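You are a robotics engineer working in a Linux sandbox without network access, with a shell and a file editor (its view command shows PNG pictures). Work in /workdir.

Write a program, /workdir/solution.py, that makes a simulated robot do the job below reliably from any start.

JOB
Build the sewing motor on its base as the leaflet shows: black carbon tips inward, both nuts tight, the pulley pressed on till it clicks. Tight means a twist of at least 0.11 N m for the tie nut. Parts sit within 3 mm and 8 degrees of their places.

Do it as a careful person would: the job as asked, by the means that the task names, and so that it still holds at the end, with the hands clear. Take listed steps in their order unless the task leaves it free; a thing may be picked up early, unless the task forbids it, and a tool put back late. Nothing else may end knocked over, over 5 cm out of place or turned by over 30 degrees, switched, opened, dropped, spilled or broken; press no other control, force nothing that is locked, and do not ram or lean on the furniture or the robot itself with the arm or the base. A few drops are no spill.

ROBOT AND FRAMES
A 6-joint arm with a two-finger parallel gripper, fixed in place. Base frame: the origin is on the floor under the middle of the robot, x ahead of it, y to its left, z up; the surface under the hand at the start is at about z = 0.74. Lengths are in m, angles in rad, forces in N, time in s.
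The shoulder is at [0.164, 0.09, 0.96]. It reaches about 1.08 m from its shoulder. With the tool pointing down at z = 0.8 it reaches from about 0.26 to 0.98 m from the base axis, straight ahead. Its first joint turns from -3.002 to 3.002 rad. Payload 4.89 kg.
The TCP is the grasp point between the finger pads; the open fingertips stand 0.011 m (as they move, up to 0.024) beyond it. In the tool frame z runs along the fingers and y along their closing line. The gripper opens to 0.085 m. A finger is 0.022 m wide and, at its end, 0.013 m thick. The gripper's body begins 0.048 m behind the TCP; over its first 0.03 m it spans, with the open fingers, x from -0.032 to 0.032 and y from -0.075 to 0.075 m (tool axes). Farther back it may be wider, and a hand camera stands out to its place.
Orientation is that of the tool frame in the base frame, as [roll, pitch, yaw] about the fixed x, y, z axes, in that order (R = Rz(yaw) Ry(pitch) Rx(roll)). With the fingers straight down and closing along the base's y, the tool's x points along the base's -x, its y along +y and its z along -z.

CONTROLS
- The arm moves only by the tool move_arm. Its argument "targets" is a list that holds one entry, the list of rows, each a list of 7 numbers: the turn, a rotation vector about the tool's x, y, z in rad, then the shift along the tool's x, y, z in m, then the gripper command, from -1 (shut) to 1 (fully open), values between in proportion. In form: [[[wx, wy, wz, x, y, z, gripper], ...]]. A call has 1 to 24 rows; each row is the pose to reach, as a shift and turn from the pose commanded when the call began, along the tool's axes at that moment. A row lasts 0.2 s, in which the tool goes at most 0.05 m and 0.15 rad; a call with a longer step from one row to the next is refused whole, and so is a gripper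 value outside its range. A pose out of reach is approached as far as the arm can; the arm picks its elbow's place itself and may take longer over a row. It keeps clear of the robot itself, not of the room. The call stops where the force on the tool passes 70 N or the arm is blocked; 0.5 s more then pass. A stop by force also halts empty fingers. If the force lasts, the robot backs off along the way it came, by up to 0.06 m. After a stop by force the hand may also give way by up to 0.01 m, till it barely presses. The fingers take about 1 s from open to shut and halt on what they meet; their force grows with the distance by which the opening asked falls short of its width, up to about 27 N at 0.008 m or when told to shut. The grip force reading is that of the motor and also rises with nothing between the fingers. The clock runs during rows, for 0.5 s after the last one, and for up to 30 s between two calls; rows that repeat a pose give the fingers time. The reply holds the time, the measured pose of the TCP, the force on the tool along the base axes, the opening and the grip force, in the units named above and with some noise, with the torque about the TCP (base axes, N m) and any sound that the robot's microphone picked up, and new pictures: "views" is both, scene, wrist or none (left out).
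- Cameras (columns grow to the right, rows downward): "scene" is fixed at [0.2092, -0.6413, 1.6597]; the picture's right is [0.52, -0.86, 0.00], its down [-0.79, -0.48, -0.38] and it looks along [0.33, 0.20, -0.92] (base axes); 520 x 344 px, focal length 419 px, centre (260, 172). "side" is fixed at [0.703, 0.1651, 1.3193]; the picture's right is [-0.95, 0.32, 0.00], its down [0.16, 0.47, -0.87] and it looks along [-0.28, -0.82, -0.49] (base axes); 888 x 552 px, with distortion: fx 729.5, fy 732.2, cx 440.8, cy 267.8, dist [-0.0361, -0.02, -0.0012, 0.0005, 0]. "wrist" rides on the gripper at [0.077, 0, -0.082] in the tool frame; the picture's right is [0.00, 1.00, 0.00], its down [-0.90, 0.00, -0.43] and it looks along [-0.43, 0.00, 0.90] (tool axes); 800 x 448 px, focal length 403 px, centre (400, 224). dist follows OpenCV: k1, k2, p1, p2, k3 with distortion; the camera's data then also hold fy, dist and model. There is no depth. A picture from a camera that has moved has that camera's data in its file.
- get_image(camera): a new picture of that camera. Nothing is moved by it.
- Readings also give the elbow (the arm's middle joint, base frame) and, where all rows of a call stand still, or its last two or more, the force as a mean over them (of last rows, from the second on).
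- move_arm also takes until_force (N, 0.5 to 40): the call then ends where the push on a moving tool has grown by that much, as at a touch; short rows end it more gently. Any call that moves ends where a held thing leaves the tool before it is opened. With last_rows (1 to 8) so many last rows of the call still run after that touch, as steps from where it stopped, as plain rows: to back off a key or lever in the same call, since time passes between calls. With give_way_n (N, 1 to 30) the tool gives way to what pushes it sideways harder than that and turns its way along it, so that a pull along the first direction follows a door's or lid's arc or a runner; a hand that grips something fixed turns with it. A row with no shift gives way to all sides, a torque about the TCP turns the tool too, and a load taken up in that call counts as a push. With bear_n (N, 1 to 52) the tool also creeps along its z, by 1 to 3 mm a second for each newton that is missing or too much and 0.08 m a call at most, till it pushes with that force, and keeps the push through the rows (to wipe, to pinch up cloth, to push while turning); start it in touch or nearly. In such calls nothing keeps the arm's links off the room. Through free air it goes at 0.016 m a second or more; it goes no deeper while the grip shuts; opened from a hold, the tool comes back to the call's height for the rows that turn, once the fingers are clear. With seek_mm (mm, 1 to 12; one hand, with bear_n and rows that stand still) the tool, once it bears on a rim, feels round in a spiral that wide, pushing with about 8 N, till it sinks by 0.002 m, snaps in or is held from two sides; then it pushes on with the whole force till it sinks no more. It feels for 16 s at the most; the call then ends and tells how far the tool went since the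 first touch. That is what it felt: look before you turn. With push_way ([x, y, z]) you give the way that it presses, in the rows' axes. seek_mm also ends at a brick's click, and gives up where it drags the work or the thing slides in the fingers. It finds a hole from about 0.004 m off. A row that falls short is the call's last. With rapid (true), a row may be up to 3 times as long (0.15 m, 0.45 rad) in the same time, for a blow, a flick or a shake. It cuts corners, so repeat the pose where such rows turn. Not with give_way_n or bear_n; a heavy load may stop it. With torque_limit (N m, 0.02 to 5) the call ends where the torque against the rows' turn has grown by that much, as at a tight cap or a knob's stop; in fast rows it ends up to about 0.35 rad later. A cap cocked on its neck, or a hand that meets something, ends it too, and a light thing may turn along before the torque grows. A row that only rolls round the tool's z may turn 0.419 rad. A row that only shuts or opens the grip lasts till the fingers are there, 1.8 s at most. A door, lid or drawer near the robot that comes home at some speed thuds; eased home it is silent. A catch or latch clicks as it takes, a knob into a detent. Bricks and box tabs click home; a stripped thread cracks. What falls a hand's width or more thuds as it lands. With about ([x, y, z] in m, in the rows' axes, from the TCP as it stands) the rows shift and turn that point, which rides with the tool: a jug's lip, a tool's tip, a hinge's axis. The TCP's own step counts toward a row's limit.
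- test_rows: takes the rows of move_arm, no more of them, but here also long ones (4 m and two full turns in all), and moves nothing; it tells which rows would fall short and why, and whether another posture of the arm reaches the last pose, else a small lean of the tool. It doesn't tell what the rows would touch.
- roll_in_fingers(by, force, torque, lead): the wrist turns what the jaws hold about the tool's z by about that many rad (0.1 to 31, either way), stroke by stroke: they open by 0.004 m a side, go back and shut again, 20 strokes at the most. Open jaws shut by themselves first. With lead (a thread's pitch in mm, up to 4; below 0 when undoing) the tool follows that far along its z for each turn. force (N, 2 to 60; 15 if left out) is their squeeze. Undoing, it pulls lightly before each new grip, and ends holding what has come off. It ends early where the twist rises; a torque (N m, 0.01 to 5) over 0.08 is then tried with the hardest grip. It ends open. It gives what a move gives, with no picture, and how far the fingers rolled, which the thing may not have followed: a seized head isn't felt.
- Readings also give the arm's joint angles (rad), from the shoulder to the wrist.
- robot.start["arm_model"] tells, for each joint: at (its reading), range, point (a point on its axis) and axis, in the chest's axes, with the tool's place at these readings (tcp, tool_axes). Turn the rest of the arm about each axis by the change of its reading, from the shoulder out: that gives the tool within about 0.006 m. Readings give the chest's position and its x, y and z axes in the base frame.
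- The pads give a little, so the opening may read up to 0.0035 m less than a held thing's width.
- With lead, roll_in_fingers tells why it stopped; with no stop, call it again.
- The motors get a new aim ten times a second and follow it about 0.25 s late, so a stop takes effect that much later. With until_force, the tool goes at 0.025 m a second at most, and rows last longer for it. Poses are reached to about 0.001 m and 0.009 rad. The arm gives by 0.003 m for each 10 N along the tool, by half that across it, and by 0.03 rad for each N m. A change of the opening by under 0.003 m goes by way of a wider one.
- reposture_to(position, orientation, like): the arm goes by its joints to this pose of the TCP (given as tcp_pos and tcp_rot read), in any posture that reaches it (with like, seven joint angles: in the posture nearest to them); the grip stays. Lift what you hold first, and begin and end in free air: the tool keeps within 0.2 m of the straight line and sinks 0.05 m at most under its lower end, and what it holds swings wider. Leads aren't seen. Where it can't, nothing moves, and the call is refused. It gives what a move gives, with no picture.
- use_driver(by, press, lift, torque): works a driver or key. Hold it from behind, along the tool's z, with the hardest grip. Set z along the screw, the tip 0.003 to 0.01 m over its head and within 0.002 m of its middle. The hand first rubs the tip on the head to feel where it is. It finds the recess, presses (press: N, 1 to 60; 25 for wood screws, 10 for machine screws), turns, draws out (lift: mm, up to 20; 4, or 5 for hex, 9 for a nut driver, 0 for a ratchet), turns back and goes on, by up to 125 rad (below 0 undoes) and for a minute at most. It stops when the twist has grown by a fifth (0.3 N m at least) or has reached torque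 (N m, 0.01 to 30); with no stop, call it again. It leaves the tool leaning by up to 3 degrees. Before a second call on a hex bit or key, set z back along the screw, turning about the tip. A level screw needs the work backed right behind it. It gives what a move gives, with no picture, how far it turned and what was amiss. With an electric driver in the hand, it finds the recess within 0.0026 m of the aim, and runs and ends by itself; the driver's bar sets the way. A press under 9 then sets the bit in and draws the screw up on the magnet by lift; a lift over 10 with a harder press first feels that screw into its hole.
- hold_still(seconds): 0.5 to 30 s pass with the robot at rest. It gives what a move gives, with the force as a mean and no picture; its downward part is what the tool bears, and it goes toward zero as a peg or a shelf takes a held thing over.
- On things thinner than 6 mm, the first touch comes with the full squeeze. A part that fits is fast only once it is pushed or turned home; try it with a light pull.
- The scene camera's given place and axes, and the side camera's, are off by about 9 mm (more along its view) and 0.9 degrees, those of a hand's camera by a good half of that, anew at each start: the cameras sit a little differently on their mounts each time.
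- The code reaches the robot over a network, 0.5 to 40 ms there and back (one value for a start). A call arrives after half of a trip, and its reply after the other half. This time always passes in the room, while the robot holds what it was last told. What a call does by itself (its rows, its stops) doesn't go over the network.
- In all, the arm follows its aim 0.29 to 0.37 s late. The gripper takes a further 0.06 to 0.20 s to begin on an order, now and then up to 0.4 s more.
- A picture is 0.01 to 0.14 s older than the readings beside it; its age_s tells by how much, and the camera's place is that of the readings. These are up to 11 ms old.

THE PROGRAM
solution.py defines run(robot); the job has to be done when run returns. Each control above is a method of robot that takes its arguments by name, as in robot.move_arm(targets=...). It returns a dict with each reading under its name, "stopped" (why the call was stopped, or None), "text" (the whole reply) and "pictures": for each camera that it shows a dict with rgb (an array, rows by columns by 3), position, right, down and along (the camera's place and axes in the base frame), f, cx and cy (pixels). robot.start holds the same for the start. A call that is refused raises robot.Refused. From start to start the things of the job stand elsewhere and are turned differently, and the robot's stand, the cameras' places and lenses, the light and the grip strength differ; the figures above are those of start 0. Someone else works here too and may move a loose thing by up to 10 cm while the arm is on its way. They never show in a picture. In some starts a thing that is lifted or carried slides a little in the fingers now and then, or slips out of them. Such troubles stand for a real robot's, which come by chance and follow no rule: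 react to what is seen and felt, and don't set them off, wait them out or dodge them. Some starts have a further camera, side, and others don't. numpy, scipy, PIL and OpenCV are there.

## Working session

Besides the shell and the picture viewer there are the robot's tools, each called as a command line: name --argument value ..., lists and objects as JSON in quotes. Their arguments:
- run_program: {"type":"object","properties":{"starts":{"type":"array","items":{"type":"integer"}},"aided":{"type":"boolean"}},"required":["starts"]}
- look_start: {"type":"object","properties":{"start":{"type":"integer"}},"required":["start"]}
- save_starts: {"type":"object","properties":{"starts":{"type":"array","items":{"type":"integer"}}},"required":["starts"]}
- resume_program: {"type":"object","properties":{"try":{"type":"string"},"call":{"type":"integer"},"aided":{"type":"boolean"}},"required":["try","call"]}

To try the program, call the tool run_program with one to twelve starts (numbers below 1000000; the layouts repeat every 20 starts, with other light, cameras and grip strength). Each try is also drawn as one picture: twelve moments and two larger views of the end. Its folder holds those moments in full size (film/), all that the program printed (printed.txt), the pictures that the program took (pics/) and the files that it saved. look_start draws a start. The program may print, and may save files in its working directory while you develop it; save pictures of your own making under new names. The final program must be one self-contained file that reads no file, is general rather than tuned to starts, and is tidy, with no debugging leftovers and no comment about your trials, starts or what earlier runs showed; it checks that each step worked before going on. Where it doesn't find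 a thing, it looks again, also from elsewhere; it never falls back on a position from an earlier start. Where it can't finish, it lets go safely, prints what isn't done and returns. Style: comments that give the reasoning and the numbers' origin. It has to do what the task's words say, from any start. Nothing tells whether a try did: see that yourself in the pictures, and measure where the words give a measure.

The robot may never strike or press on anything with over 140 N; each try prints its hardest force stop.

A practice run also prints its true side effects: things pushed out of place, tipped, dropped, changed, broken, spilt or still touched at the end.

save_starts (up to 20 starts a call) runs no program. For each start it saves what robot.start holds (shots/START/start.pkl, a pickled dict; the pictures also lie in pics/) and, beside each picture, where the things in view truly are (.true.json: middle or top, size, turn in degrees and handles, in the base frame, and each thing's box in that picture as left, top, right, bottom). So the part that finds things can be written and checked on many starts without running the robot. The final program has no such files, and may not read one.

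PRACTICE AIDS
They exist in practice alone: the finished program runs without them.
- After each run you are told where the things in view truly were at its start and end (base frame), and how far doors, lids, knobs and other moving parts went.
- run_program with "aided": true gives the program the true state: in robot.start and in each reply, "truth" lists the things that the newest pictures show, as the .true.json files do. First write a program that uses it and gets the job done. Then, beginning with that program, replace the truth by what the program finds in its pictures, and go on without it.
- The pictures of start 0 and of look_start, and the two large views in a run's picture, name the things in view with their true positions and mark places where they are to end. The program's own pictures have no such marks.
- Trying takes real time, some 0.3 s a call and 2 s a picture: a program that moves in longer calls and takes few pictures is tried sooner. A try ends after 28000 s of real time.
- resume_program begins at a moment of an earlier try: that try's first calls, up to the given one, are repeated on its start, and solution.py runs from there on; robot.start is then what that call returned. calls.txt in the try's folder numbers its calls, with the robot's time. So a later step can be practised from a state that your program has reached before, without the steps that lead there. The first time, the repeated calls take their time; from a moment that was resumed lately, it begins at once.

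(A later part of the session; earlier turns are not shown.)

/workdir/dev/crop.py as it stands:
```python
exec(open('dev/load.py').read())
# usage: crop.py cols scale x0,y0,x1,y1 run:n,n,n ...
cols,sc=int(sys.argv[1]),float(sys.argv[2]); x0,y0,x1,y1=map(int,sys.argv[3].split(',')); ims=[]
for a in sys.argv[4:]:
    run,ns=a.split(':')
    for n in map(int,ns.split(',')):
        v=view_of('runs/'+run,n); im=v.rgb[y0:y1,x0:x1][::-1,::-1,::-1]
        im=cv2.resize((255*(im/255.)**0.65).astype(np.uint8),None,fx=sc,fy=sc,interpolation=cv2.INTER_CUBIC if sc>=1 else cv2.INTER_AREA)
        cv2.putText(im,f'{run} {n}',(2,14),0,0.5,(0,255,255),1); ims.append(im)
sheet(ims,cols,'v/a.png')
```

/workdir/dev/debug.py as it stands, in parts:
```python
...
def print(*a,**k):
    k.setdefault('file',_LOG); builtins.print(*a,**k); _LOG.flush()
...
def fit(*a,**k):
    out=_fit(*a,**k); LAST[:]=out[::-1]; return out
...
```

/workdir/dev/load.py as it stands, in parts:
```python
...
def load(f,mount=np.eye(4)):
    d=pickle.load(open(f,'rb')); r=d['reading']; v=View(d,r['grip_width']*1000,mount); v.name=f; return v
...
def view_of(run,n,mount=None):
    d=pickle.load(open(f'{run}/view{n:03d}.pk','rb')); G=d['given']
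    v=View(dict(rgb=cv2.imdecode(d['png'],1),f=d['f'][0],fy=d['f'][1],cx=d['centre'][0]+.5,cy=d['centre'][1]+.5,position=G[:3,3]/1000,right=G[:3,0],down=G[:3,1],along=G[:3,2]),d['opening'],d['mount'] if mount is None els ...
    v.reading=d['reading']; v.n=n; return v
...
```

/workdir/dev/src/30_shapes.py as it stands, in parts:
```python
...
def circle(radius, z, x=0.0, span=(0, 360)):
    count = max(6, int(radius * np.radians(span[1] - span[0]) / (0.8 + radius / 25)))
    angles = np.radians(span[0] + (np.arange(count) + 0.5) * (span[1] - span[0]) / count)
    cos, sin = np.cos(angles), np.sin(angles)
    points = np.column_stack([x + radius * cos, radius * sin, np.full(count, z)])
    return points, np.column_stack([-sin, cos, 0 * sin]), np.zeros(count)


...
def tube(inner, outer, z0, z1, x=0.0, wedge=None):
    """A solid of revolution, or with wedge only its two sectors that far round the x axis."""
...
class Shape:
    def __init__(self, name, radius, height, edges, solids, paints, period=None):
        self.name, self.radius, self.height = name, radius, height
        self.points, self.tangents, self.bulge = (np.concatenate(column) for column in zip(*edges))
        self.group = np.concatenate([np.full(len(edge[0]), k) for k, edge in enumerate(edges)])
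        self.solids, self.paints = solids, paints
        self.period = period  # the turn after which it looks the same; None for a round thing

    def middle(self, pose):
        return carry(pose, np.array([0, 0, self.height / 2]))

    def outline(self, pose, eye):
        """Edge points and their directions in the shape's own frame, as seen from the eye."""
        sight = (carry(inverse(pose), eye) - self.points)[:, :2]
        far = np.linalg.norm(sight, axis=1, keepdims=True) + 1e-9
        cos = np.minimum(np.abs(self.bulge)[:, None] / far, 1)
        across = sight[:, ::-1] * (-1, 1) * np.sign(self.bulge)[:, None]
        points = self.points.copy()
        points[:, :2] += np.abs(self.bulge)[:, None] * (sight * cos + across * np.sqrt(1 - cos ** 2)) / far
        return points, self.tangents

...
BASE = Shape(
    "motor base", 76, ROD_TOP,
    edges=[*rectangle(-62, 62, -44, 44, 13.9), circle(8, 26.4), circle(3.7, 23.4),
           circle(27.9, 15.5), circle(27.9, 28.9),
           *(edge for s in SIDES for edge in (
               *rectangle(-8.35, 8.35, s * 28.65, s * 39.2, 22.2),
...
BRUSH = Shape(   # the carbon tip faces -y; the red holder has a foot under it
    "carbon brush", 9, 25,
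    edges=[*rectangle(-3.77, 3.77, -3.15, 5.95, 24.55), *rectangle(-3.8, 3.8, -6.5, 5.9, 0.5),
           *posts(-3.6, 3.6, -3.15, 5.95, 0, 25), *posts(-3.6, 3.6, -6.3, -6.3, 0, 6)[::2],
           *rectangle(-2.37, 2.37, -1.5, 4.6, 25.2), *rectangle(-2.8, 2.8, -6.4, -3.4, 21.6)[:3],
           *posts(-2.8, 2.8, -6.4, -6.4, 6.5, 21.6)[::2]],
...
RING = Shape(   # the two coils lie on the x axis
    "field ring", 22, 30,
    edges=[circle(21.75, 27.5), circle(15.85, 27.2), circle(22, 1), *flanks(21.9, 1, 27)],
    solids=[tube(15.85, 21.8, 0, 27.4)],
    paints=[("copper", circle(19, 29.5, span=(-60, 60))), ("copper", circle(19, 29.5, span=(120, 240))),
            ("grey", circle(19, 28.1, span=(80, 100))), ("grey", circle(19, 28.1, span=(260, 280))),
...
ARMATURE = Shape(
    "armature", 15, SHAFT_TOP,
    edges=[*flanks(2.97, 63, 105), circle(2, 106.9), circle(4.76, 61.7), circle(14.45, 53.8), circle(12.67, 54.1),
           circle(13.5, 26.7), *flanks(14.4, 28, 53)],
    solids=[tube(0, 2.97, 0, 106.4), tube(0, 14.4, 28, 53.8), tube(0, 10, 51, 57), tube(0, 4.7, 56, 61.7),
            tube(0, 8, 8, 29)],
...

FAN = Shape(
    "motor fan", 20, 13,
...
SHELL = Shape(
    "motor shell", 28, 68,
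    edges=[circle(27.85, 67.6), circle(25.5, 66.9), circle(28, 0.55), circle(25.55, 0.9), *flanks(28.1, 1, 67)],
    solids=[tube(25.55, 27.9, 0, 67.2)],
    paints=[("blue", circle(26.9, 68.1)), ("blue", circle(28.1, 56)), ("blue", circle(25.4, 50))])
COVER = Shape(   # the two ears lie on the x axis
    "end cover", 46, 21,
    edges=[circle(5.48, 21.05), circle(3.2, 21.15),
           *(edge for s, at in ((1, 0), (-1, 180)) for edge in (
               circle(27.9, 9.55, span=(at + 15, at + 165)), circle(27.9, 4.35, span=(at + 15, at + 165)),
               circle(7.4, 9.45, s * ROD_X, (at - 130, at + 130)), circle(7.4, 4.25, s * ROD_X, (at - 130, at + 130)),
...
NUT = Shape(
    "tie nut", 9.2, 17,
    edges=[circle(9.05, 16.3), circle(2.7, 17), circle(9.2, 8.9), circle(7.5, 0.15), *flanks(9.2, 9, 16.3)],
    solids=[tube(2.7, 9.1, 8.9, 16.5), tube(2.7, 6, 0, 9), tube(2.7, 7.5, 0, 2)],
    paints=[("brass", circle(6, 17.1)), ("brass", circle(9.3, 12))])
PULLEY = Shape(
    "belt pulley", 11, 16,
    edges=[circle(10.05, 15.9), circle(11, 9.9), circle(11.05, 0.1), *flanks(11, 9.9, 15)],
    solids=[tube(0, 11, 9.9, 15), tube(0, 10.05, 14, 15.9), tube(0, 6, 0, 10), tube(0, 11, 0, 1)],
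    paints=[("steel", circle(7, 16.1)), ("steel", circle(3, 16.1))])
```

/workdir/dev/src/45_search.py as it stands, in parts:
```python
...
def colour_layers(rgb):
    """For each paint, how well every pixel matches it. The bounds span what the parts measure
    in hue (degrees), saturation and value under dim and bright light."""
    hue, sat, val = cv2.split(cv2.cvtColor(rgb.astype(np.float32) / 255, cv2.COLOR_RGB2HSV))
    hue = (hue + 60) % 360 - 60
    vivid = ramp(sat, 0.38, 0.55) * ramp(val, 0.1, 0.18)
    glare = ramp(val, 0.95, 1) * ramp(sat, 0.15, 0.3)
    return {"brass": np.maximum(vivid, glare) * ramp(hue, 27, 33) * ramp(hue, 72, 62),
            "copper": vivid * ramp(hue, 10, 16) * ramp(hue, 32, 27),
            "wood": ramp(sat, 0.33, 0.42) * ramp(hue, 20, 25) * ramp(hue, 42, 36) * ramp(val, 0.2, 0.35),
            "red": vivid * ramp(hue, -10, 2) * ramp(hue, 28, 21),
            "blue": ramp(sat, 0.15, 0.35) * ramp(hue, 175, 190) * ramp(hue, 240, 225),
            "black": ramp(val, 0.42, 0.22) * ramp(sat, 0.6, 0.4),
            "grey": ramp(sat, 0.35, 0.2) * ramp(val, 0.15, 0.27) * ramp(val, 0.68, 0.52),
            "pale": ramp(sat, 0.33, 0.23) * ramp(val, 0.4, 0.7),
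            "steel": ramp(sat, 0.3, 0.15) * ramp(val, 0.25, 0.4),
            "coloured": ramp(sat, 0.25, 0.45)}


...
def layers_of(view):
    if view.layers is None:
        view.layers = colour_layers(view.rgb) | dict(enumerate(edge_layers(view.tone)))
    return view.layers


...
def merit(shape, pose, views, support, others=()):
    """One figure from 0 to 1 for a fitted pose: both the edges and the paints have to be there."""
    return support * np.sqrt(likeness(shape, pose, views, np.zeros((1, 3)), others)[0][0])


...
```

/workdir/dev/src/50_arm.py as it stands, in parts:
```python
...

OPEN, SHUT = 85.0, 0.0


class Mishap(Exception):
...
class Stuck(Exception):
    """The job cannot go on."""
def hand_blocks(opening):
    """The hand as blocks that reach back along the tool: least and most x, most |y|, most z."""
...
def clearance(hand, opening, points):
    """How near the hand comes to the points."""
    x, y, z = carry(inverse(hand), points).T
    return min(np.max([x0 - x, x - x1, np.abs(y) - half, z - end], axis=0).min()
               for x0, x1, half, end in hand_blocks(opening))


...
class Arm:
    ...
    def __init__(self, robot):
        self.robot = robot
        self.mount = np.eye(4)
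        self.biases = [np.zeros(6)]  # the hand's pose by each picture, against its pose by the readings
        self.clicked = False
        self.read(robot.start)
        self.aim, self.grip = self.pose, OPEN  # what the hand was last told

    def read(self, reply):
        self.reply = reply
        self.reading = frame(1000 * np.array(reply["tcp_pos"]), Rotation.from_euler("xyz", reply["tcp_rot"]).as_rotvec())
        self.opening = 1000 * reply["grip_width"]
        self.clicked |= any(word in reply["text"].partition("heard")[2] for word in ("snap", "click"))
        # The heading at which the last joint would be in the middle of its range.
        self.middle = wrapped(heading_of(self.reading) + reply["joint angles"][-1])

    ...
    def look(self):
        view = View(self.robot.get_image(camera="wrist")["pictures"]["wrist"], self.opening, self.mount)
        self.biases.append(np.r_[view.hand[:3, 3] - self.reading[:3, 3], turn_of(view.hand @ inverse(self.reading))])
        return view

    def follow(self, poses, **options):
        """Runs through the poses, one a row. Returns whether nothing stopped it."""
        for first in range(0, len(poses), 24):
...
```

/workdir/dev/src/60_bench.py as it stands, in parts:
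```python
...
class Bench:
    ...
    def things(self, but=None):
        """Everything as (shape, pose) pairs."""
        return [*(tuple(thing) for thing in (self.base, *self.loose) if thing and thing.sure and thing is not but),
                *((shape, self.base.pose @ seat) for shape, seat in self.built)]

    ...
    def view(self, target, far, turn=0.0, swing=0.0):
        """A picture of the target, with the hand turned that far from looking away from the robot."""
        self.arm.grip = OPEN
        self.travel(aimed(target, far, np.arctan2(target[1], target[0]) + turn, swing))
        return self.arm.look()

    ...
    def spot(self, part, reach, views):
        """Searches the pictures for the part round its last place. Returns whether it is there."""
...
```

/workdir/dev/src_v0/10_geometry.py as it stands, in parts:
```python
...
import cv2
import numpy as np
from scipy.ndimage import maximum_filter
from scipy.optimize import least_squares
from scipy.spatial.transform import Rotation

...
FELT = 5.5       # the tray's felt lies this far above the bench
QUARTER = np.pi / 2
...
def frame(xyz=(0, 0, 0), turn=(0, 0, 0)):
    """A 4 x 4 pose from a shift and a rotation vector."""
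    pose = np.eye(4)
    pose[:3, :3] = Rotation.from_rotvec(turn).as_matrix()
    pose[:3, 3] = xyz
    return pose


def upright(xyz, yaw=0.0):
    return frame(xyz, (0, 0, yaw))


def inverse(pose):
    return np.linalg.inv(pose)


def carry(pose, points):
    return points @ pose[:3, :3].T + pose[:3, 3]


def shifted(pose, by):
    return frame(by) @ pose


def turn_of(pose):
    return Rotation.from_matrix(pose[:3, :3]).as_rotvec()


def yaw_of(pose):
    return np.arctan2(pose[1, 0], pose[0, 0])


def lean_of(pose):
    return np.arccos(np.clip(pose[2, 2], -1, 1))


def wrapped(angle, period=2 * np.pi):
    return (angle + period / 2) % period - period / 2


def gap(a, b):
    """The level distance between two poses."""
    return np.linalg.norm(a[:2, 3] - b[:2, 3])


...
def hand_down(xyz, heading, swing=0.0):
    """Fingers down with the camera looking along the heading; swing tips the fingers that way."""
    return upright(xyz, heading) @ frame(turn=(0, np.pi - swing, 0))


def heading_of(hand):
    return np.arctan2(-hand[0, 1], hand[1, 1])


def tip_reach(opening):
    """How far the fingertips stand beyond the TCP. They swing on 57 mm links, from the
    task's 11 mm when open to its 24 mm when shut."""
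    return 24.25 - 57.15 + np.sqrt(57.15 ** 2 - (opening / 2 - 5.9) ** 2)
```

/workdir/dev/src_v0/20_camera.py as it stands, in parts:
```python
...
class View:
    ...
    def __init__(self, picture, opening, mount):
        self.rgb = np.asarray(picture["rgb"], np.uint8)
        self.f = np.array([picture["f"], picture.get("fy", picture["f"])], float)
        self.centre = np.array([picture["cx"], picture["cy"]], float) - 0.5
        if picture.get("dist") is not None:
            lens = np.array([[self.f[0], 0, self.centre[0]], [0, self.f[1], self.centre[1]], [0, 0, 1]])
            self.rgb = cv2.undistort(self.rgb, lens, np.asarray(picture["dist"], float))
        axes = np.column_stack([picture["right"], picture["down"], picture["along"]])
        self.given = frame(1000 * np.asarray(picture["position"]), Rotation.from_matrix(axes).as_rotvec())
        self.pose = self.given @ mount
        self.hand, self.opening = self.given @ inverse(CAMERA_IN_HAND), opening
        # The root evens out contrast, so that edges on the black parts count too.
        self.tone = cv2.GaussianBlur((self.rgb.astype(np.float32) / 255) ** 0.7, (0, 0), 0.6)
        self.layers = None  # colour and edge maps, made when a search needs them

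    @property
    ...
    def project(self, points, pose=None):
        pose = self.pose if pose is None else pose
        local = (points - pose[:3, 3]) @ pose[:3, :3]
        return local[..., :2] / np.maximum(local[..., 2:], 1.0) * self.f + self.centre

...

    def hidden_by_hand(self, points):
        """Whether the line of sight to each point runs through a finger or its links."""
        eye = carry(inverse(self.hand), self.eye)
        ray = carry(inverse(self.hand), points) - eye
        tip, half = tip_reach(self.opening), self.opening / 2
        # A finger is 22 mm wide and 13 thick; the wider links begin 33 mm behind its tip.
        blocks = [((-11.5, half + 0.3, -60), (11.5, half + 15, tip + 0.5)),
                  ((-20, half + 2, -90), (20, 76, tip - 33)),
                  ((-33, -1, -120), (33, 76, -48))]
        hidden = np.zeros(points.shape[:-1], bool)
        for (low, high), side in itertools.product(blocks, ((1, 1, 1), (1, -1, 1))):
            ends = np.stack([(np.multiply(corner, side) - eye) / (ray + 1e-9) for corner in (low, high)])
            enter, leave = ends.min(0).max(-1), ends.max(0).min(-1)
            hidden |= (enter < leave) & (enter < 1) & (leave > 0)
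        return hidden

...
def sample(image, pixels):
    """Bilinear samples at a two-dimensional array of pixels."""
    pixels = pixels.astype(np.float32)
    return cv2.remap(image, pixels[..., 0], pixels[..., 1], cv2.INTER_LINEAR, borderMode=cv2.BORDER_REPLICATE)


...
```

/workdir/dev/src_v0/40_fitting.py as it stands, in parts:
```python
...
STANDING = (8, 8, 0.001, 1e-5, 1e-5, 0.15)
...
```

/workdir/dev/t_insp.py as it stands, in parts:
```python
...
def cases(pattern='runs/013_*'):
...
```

```bash
cd /workdir && cat > dev/t_insp2.py <<'EOF'
__name__='x'
exec(open('dev/t_insp.py').read())
R=collections.defaultdict(list)
for run,n,shape,seat,base,others,est in cases():
    V=[view_of(run,n-1),view_of(run,n)]
    built=[(s,inverse(base)@p) for s,p in others if s is not BASE and gap(p,base)<60]
    base,bs=fit(BASE,base,V,STANDING,[(s,base@p) for s,p in built]+[(shape,base@seat)])
    others=[(BASE,base)]+[(s,base@p) for s,p in built]; row=[]
    for dz in (0,-3.5,3.5,7):
        p,sup=fit(shape,shifted(base@seat,(0,0,dz)),V,(2,2,3,0.03,0.03,0.1),others,reaches=(3,2,1.2,1.2))
        row+=[sup,(inverse(base@seat)@p)[2,3]]
    if shape is BRUSH:
        p,sup=fit(shape,base@seat,V,(2,2,3,0.03,0.03,0.1),others,reaches=(3,2,1.2,1.2)); m=merit(shape,p,V,sup,others)
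        p,sup=fit(shape,base@seat@upright((0,0,0),np.pi),V,(2,2,3,0.03,0.03,0.1),others,reaches=(3,2,1.2,1.2)); row+=[m,merit(shape,p,V,sup,others)]
    R[shape.name].append(row)
for k,v in R.items():
    A=np.array(v); print(k,len(v)); print('  med',np.median(A,0)); print('  min',A.min(0)); print('  max',A.max(0)); 
    print('  best z',np.array([r[1::2][np.argmax(r[0:8:2])] for r in A]).round(1))
EOF
python dev/t_insp2.py
```

```text
carbon brush 23
  med [0.63 0.27 0.62 0.18 0.61 1.28 0.51 4.62 0.55 0.24]
  min [ 0.47 -0.81  0.46 -3.19  0.37 -0.3   0.37  2.81  0.42  0.14]
  max [0.72 1.22 0.7  1.16 0.71 5.44 0.59 7.44 0.65 0.33]
  best z [ 1.2  1.   0.4 -0.8  0.3  0.2  0.5  1.1  0.6 -0.3  0.2  0.3  1.2  0.8  0.1  3.1 -0.2 -0.1  0.1  0.2  0.2  0.7 -0.3]
field ring 11
  med [ 0.66 -0.13  0.6  -2.22  0.53  1.85  0.41  6.67]
  min [ 0.37 -0.69  0.42 -3.85  0.33 -0.09  0.32  5.37]
  max [ 0.72  0.63  0.64 -1.46  0.7   3.36  0.46  7.91]
  best z [ 0.1 -3.8 -0.1  0.3 -0.2 -0.1 -0.1 -0.1  0.2  0.6  0.3]
armature 11
  med [ 0.72  0.45  0.55 -1.51  0.62  1.4   0.51  6.62]
  min [ 0.64  0.11  0.4  -4.7   0.52  0.4   0.44  5.75]
  max [ 0.76  1.1   0.66 -0.26  0.75  5.27  0.54  7.68]
  best z [0.7 0.4 0.5 0.3 0.3 0.5 0.6 1.1 0.2 0.6 0.1]
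motor fan 8
  med [ 0.64  0.05  0.61 -0.19  0.64  0.26  0.31  4.73]
  min [ 0.52 -0.28  0.53 -0.41  0.52 -0.06  0.21  3.44]
  max [0.69 0.37 0.69 0.21 0.69 0.5  0.35 6.69]
  best z [ 0.2  0.3  0.5  0.2 -0.2 -0.1 -0.2 -0.3]
motor shell 8
  med [ 0.76  0.04  0.43 -3.62  0.46  3.78  0.42  4.49]
  min [ 0.68 -0.24  0.37 -4.28  0.38  0.45  0.32  3.99]
  max [0.82 0.44 0.82 0.25 0.75 4.4  0.45 6.87]
  best z [-0.1  0.1  0.4  0.   0.  -0.2  0.4  0.4]
end cover 8
  med [ 0.78 -0.12  0.77 -0.23  0.69  0.47  0.33  5.7 ]
  min [ 0.62 -0.39  0.27 -3.02  0.24 -0.14  0.26  5.22]
  max [0.82 0.31 0.81 0.21 0.82 4.54 0.36 6.49]
  best z [-0.1 -0.4  0.3 -0.2  0.2 -0.2 -0.1  0.2]
tie nut 15
  med [ 0.7  -0.    0.34 -3.22  0.47  1.72  0.26  7.41]
  min [ 0.58 -0.37  0.28 -4.9   0.27 -0.21  0.2   6.51]
  max [ 0.8   0.49  0.53 -0.75  0.59  3.81  0.34  7.97]
  best z [-0.2 -0.1 -0.4 -0.3  0.1  0.3 -0.2  0.5  0.1 -0.4 -0.   0.   0.2  0.1  0. ]
belt pulley 7
  med [ 0.61 -0.27  0.33 -2.19  0.37  4.22  0.22  7.12]
  min [ 0.53 -0.68  0.29 -3.25  0.36  2.68  0.21  5.75]
  max [ 0.67  0.9   0.52 -0.33  0.43  4.48  0.38  7.52]
  best z [-0.7 -0.3  0.9 -0.1 -0.4 -0.2 -0.3]
```

```bash
cd /workdir && python - <<'EOF'
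import pickle
s=pickle.load(open('shots/0/start.pkl','rb'))
for j in s['arm_model']['joints'] if isinstance(s['arm_model'],dict) and 'joints' in s['arm_model'] else [s['arm_model']]: print(j)
print(s.keys())
EOF
cp -r dev/src dev/src_v1
python dev/crop.py 3 1 200,60,600,400 013_start12:30,31 013_start5:77,78,79 007_start3:32 2>&1 | tail -1
```

```text
{'at': [-0.85713, 0.03438, 0.0, 1.91812, 1.9525, 1.5708, -0.85713], 'range': [[-2.96706, 2.96706], [-1.65806, 1.95477], [0.0, 0.0], [0.03491, 2.86234], [-1.15192, 4.76475], [-2.96706, 2.96706], [-3.05433, 3.05433]], 'point': [[0.06, 0.0, 0.0], [0.1643, 0.0903, 0.0], [0.1643, 0.0903, 0.0], [0.0749, -0.0065, 0.4247], [0.313, -0.2815, 0.2787], [0.409, -0.1983, 0.2787], [0.4745, -0.2739, 0.1787]], 'axis': [[0.0, 0.0, 1.0], [0.7559, 0.6547, 0.0], [0.0, 0.0, 0.0], [0.7559, 0.6547, 0.0], [-0.7559, -0.6547, 0.0], [-0.6547, 0.7559, 0.0], [0.0, 0.0, -1.0]], 'slides': [False, False, False, False, False, False, False], 'tcp': [0.4745, -0.2739, 0.0367], 'tool_axes': [[-1.0, 0.0, 0.0], [0.0, 1.0, 0.0], [0.0, 0.0, -1.0]]}
dict_keys(['stopped', 'text', 'time', 'tcp_pos', 'tcp_rot', 'wrist_force', 'moment', 'grip_width', 'finger_force', 'joint angles', 'elbow', 'chest position', 'chest axes', 'pictures', 'arm_model'])
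```

View /workdir/v/a.png

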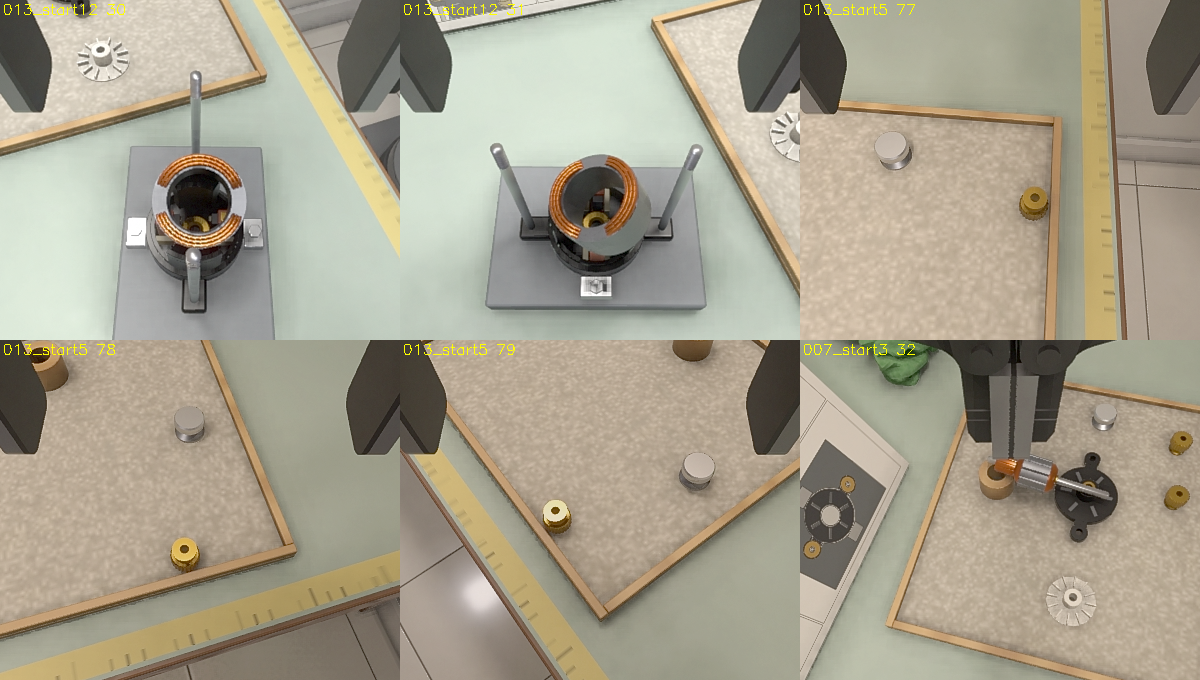

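```bash
cd /workdir && python - <<'EOF'
import re
def sub(path,old,new,count=1):
    s=open(path).read(); assert s.count(old)>=1,(path,old[:60]); open(path,'w').write(s.replace(old,new,count))
p='dev/src/20_camera.py'
sub(p,'''        self.layers = None  # colour and edge maps, made when a search needs them
''','''        self.balance = np.ones(3)  # gains that take out the colour cast
        self.layers = None  # colour and edge maps, made when a search needs them
''')
sub(p,'''    def hidden_by_hand(self, points):''','''    def pad_colour(self):
        """The colour of the fingers' pads, which serve as a grey card."""
        spots = np.array(list(itertools.product((-6, -3, 0, 3, 6), (-self.opening / 2, self.opening / 2), range(-15, 6, 5))))
        return sample(self.rgb, self.project(carry(self.hand, spots))[None])[0].mean(axis=0)

    def hidden_by_hand(self, points):''')
p='dev/src/45_search.py'
sub(p,'cv2.cvtColor(rgb.astype(np.float32) / 255, cv2.COLOR_RGB2HSV)','cv2.cvtColor(np.minimum(rgb / 255, 1).astype(np.float32), cv2.COLOR_RGB2HSV)')
sub(p,'colour_layers(view.rgb)','colour_layers(view.rgb * view.balance)')
p='dev/src/50_arm.py'
sub(p,'''        self.clicked = False
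        self.read(robot.start)''','''        self.pad_colours = np.zeros(3)
        self.clicked = False
        self.read(robot.start)''')
sub(p,'''turn_of(view.hand @ inverse(self.reading))])
''','''turn_of(view.hand @ inverse(self.reading))])
        if self.opening > OPEN - 5:
            self.pad_colours += view.pad_colour()
        view.balance = PAD_TINT * self.pad_colours[1] / self.pad_colours
''')
sub(p,'''OPEN, SHUT = 85.0, 0.0
''','''OPEN, SHUT = 85.0, 0.0
PAD_TINT = np.array([1.07, 1, 0.85])  # the pads' red, green and blue in the room's light, without a cast
''')
p='dev/src/30_shapes.py'
sub(p,'''        self.period = period  # the turn after which it looks the same; None for a round thing
''','''        self.period = period  # the turn after which it looks the same; None for a round thing
        # Points all through it, to keep the hand clear of it and to set it on a floor.
        grid = np.mgrid[-radius:radius:3, -radius:radius:3, 1:height:3].reshape(3, -1).T
        self.body = np.vstack([self.points[self.bulge == 0], grid[np.any([solid(grid) for solid in solids], axis=0)]])
''')
sub(p,'''    def outline(self, pose, eye):''','''    def set_on(self, floor, pose):
        """The pose raised or lowered till the shape touches the floor."""
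        return shifted(pose, (0, 0, floor - carry(pose, self.body)[:, 2].min()))

    def outline(self, pose, eye):''')
sub(p,'''FAN = Shape(''','''HOLDER = Shape(   # the wooden cup in which the armature stands on the tray
    "armature holder", 16, 23, edges=[circle(16, 22.5), circle(9, 22.5)], solids=[tube(9, 16, 0, 22.5)], paints=[])

FAN = Shape(''')
EOF
cat > dev/src/65_grips.py <<'EOF'
# ---------------------------------------------------------------- planning grips

# How each standing part is held, across its y axis: its width there, and how high above its
# foot the fingertips are. They stay clear of whatever the part goes into.
GRIPS = {BRUSH: (12.3, 15), RING: (44, 4), ARMATURE: (6, 85), FAN: (13.8, 6.5),
         SHELL: (56, 45), COVER: (18, 11), NUT: (18.4, 8.5), PULLEY: (22, 8.5)}

# A part that has fallen over is held at its widest, that far from its foot.
WAISTS = {BRUSH: 15, RING: 14, ARMATURE: 40, FAN: 1.5, SHELL: 34, COVER: 7, NUT: 12.5, PULLEY: 12.5}

# Swung farther than this, the hand would put its camera, or the box opposite, on the bench.
LEAST_SWING, MOST_SWING = np.radians([-55, 42])


class Grip:
    """A way to hold a part: the hand's pose in the part's frame, and the part's width in it."""

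    def __init__(self, hand, width, play=16.0):
        self.hand, self.width = hand, width
        self.opening = min(width + play, OPEN)


def standing_grip(shape, turn):
    width, height = GRIPS[shape]
    return Grip(hand_down((0, 0, height + tip_reach(width)), turn), width)


def lowest(hand, opening):
    """The height of the hand's lowest corner, its closing line being level."""
    x0, x1, _, end = hand_blocks(opening).T
    return hand[2, 3] + np.min(np.minimum(x0 * hand[2, 0], x1 * hand[2, 0]) + end * hand[2, 2])


class Planner:
    """Chooses grips and places for one part, clear of all the other things."""

    def __init__(self, bench, part):
        self.bench, self.part, self.shape = bench, part, part.shape
        self.points = np.vstack([carry(pose, shape.body) for shape, pose in bench.things(but=part)])

    def strain(self, hand):
        """A cost, in mm of room, that grows steeply towards the end of the last joint's range."""
        return abs(wrapped(heading_of(hand) - self.bench.arm.middle)) ** 4 / 8

    def room(self, hand, opening):
        """How near the hand comes to anything. The wrist, 242 mm behind the TCP, stays off the
        leaflet behind the tray and off the walls at its sides."""
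        tcp, wrist = carry(inverse(self.bench.tray.pose) @ hand, np.array([(0, 0, 0), (0, 0, -242)]))
        if wrist[1] > max(tcp[1] + 10, 110) or abs(wrist[0]) > max(abs(tcp[0]) + 10, 330):
            return -np.inf
        return clearance(hand, opening, self.points)

    def upright_grip(self):
        """The best grip for mounting the part; None if it doesn't stand or is hemmed in."""
        pose = self.part.pose
        if lean_of(pose) > 0.07:
            return None
        turns = np.arange(0, 2 * np.pi - 0.01, np.pi if self.shape.period else np.pi / 6)
        grips = [standing_grip(self.shape, turn) for turn in turns]
        grips += [Grip(grip.hand, grip.width, play=6) for grip in grips]
        rooms = [self.room(pose @ grip.hand, grip.opening) for grip in grips]
        best = np.argmax([min(room, 8) + min(grip.opening - grip.width, 10) - self.strain(pose @ grip.hand) - 100 * (room < 1)
                          for grip, room in zip(grips, rooms)])
        return grips[best] if rooms[best] >= 1 else None

    def swung_grips(self, lean):
        """Grips from which a swing of the hand leaves the part with that lean (None: as it is).
        Yields (worth, grip, swing at the end)."""
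        shape, pose = self.shape, self.part.pose
        axis, body = pose[:3, 2], carry(pose, shape.body)
        if abs(axis[2]) < 0.99:
            headings = np.arctan2(axis[1], axis[0]) + np.arange(0, 4, 1 if lean is None else 2) * QUARTER
        else:
            headings = yaw_of(pose) + np.arange(0, 2 * np.pi - 0.01, QUARTER if shape.period else np.pi / 6)
        for heading in headings:
            ahead, across = upright((0, 0, 0), heading)[:3, :2].T
            spread = body @ across
            width = np.ptp(spread)
            waist = carry(pose, np.array([0, 0, WAISTS[shape]]))
            waist += across * (spread.min() + width / 2 - waist @ across)
            signed = np.arctan2(axis @ ahead, axis[2])
            for by in {0} if lean is None else {wrapped(signed - lean), wrapped(signed + lean)}:
                least, most = LEAST_SWING - min(by, 0), MOST_SWING - max(by, 0)
                if least > most or width > OPEN - 10:
                    continue
                # The waist may lie anywhere on the pad, the deeper the better.
                for swing, aside, deep in itertools.product(np.linspace(least, most, 2 + int((most - least) / 0.2)),
                                                            (-9, -7, -4, 0, 4, 7, 9), (2, 4, 7, 10)):
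                    hand = hand_down(waist, heading, swing) @ frame((aside, 0, deep - tip_reach(width)))
                    grip = Grip(inverse(pose) @ hand, width, play=10)
                    end = hand_down((0, 0, 0), 0, swing + by)
                    end = shape.set_on(0, end @ inverse(grip.hand)) @ grip.hand
                    if min(lowest(hand, width) - self.bench.floor(waist), lowest(end, width)) > 0.8:
                        yield (min(deep, 7) + min(11 - abs(aside), 7) - 4 * max(abs(swing), abs(swing + by))
                               - self.strain(hand)), grip, swing + by

    def place(self, grip, swing):
        """The part's pose where the hand, at that swing, has most room to set it down on the tray."""
        bench, shape = self.bench, self.shape
        held = shape.set_on(bench.level + FELT, hand_down((0, 0, 0), 0, swing) @ inverse(grip.hand))
        held = shifted(held, -shape.middle(held) * (1, 1, 0))
        stands = lean_of(held) < 0.2
        if stands and shape is ARMATURE:
            held = shifted(held, -held[:3, 3] * (1, 1, 0))
            spots = [bench.holder.pose[:3, 3]]
        else:
            spots = carry(bench.tray.pose, np.mgrid[-105:106:15, -90:91:15, 0:1].reshape(3, -1).T)
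            near = cKDTree(self.points[:, :2])
            spots = spots[np.argsort(-near.query(spots[:, :2])[0])[:40]]

        def worth(pose):
            hands = [pose @ grip.hand]
            if not stands:  # it will be picked up again from its top end
                hands.append(hand_down(pose[:3, 3], np.arctan2(pose[1, 2], pose[0, 2]), -0.9))
            rooms = [self.room(hand, grip.opening) for hand in hands]
            if shape is not ARMATURE or not stands:
                rooms.append(near.query(carry(pose, shape.body[::5])[:, :2])[0].min())
            return min(*rooms, 25) - sum(self.strain(hand) for hand in hands), min(rooms)

        poses = [upright((*spot[:2], 0), heading) @ held for spot in spots
                 for heading in yaw_of(bench.tray.pose) + np.arange(8) * np.pi / 4]
        (_, room), pose = max(((worth(pose), pose) for pose in poses), key=lambda pair: pair[0])
        return pose if room > 2 else None

    def move(self):
        """A grip and a new pose that bring the part nearer to standing free: upright if one swing
        can do it, else on its side, else just moved to where there is room."""
        lean = lean_of(self.part.pose)
        # A disc doesn't stay on its edge: righted as far as the hand can, it falls on its foot.
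        halfway = QUARTER if self.shape.height > self.shape.radius else abs(lean - 0.99 * (MOST_SWING - LEAST_SWING))
        for goal in (0, halfway, None) if lean > 0.8 else (0, None):
            plans = sorted(self.swung_grips(goal), key=lambda plan: -plan[0])
            free = (plan for plan in plans if self.room(self.part.pose @ plan[1].hand, plan[1].opening) > 1)
            for _, grip, swing in itertools.islice(free, 3):
                pose = self.place(grip, swing)
                if pose is not None:
                    return grip, pose
        raise Stuck(f"the {self.shape.name} lies where the fingers cannot get at it")


EOF
sed -i 's/^from scipy.ndimage import maximum_filter$//; s/^from scipy.spatial.transform import Rotation/from scipy.spatial import cKDTree\nfrom scipy.spatial.transform import Rotation/' dev/src/10_geometry.py && python - <<'EOF'
s=open('/workdir/dev/src/10_geometry.py').read().replace('import numpy as np\n\nfrom','import numpy as np\nfrom'); open('/workdir/dev/src/10_geometry.py','w').write(s)
EOF
head -12 dev/src/10_geometry.py
```

```text
import itertools

import cv2
import numpy as np
from scipy.optimize import least_squares
from scipy.spatial import cKDTree
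from scipy.spatial.transform import Rotation

BENCH_Z = 740.0  # the bench top, as the task gives it
FELT = 5.5       # the tray's felt lies this far above the bench
QUARTER = np.pi / 2
```

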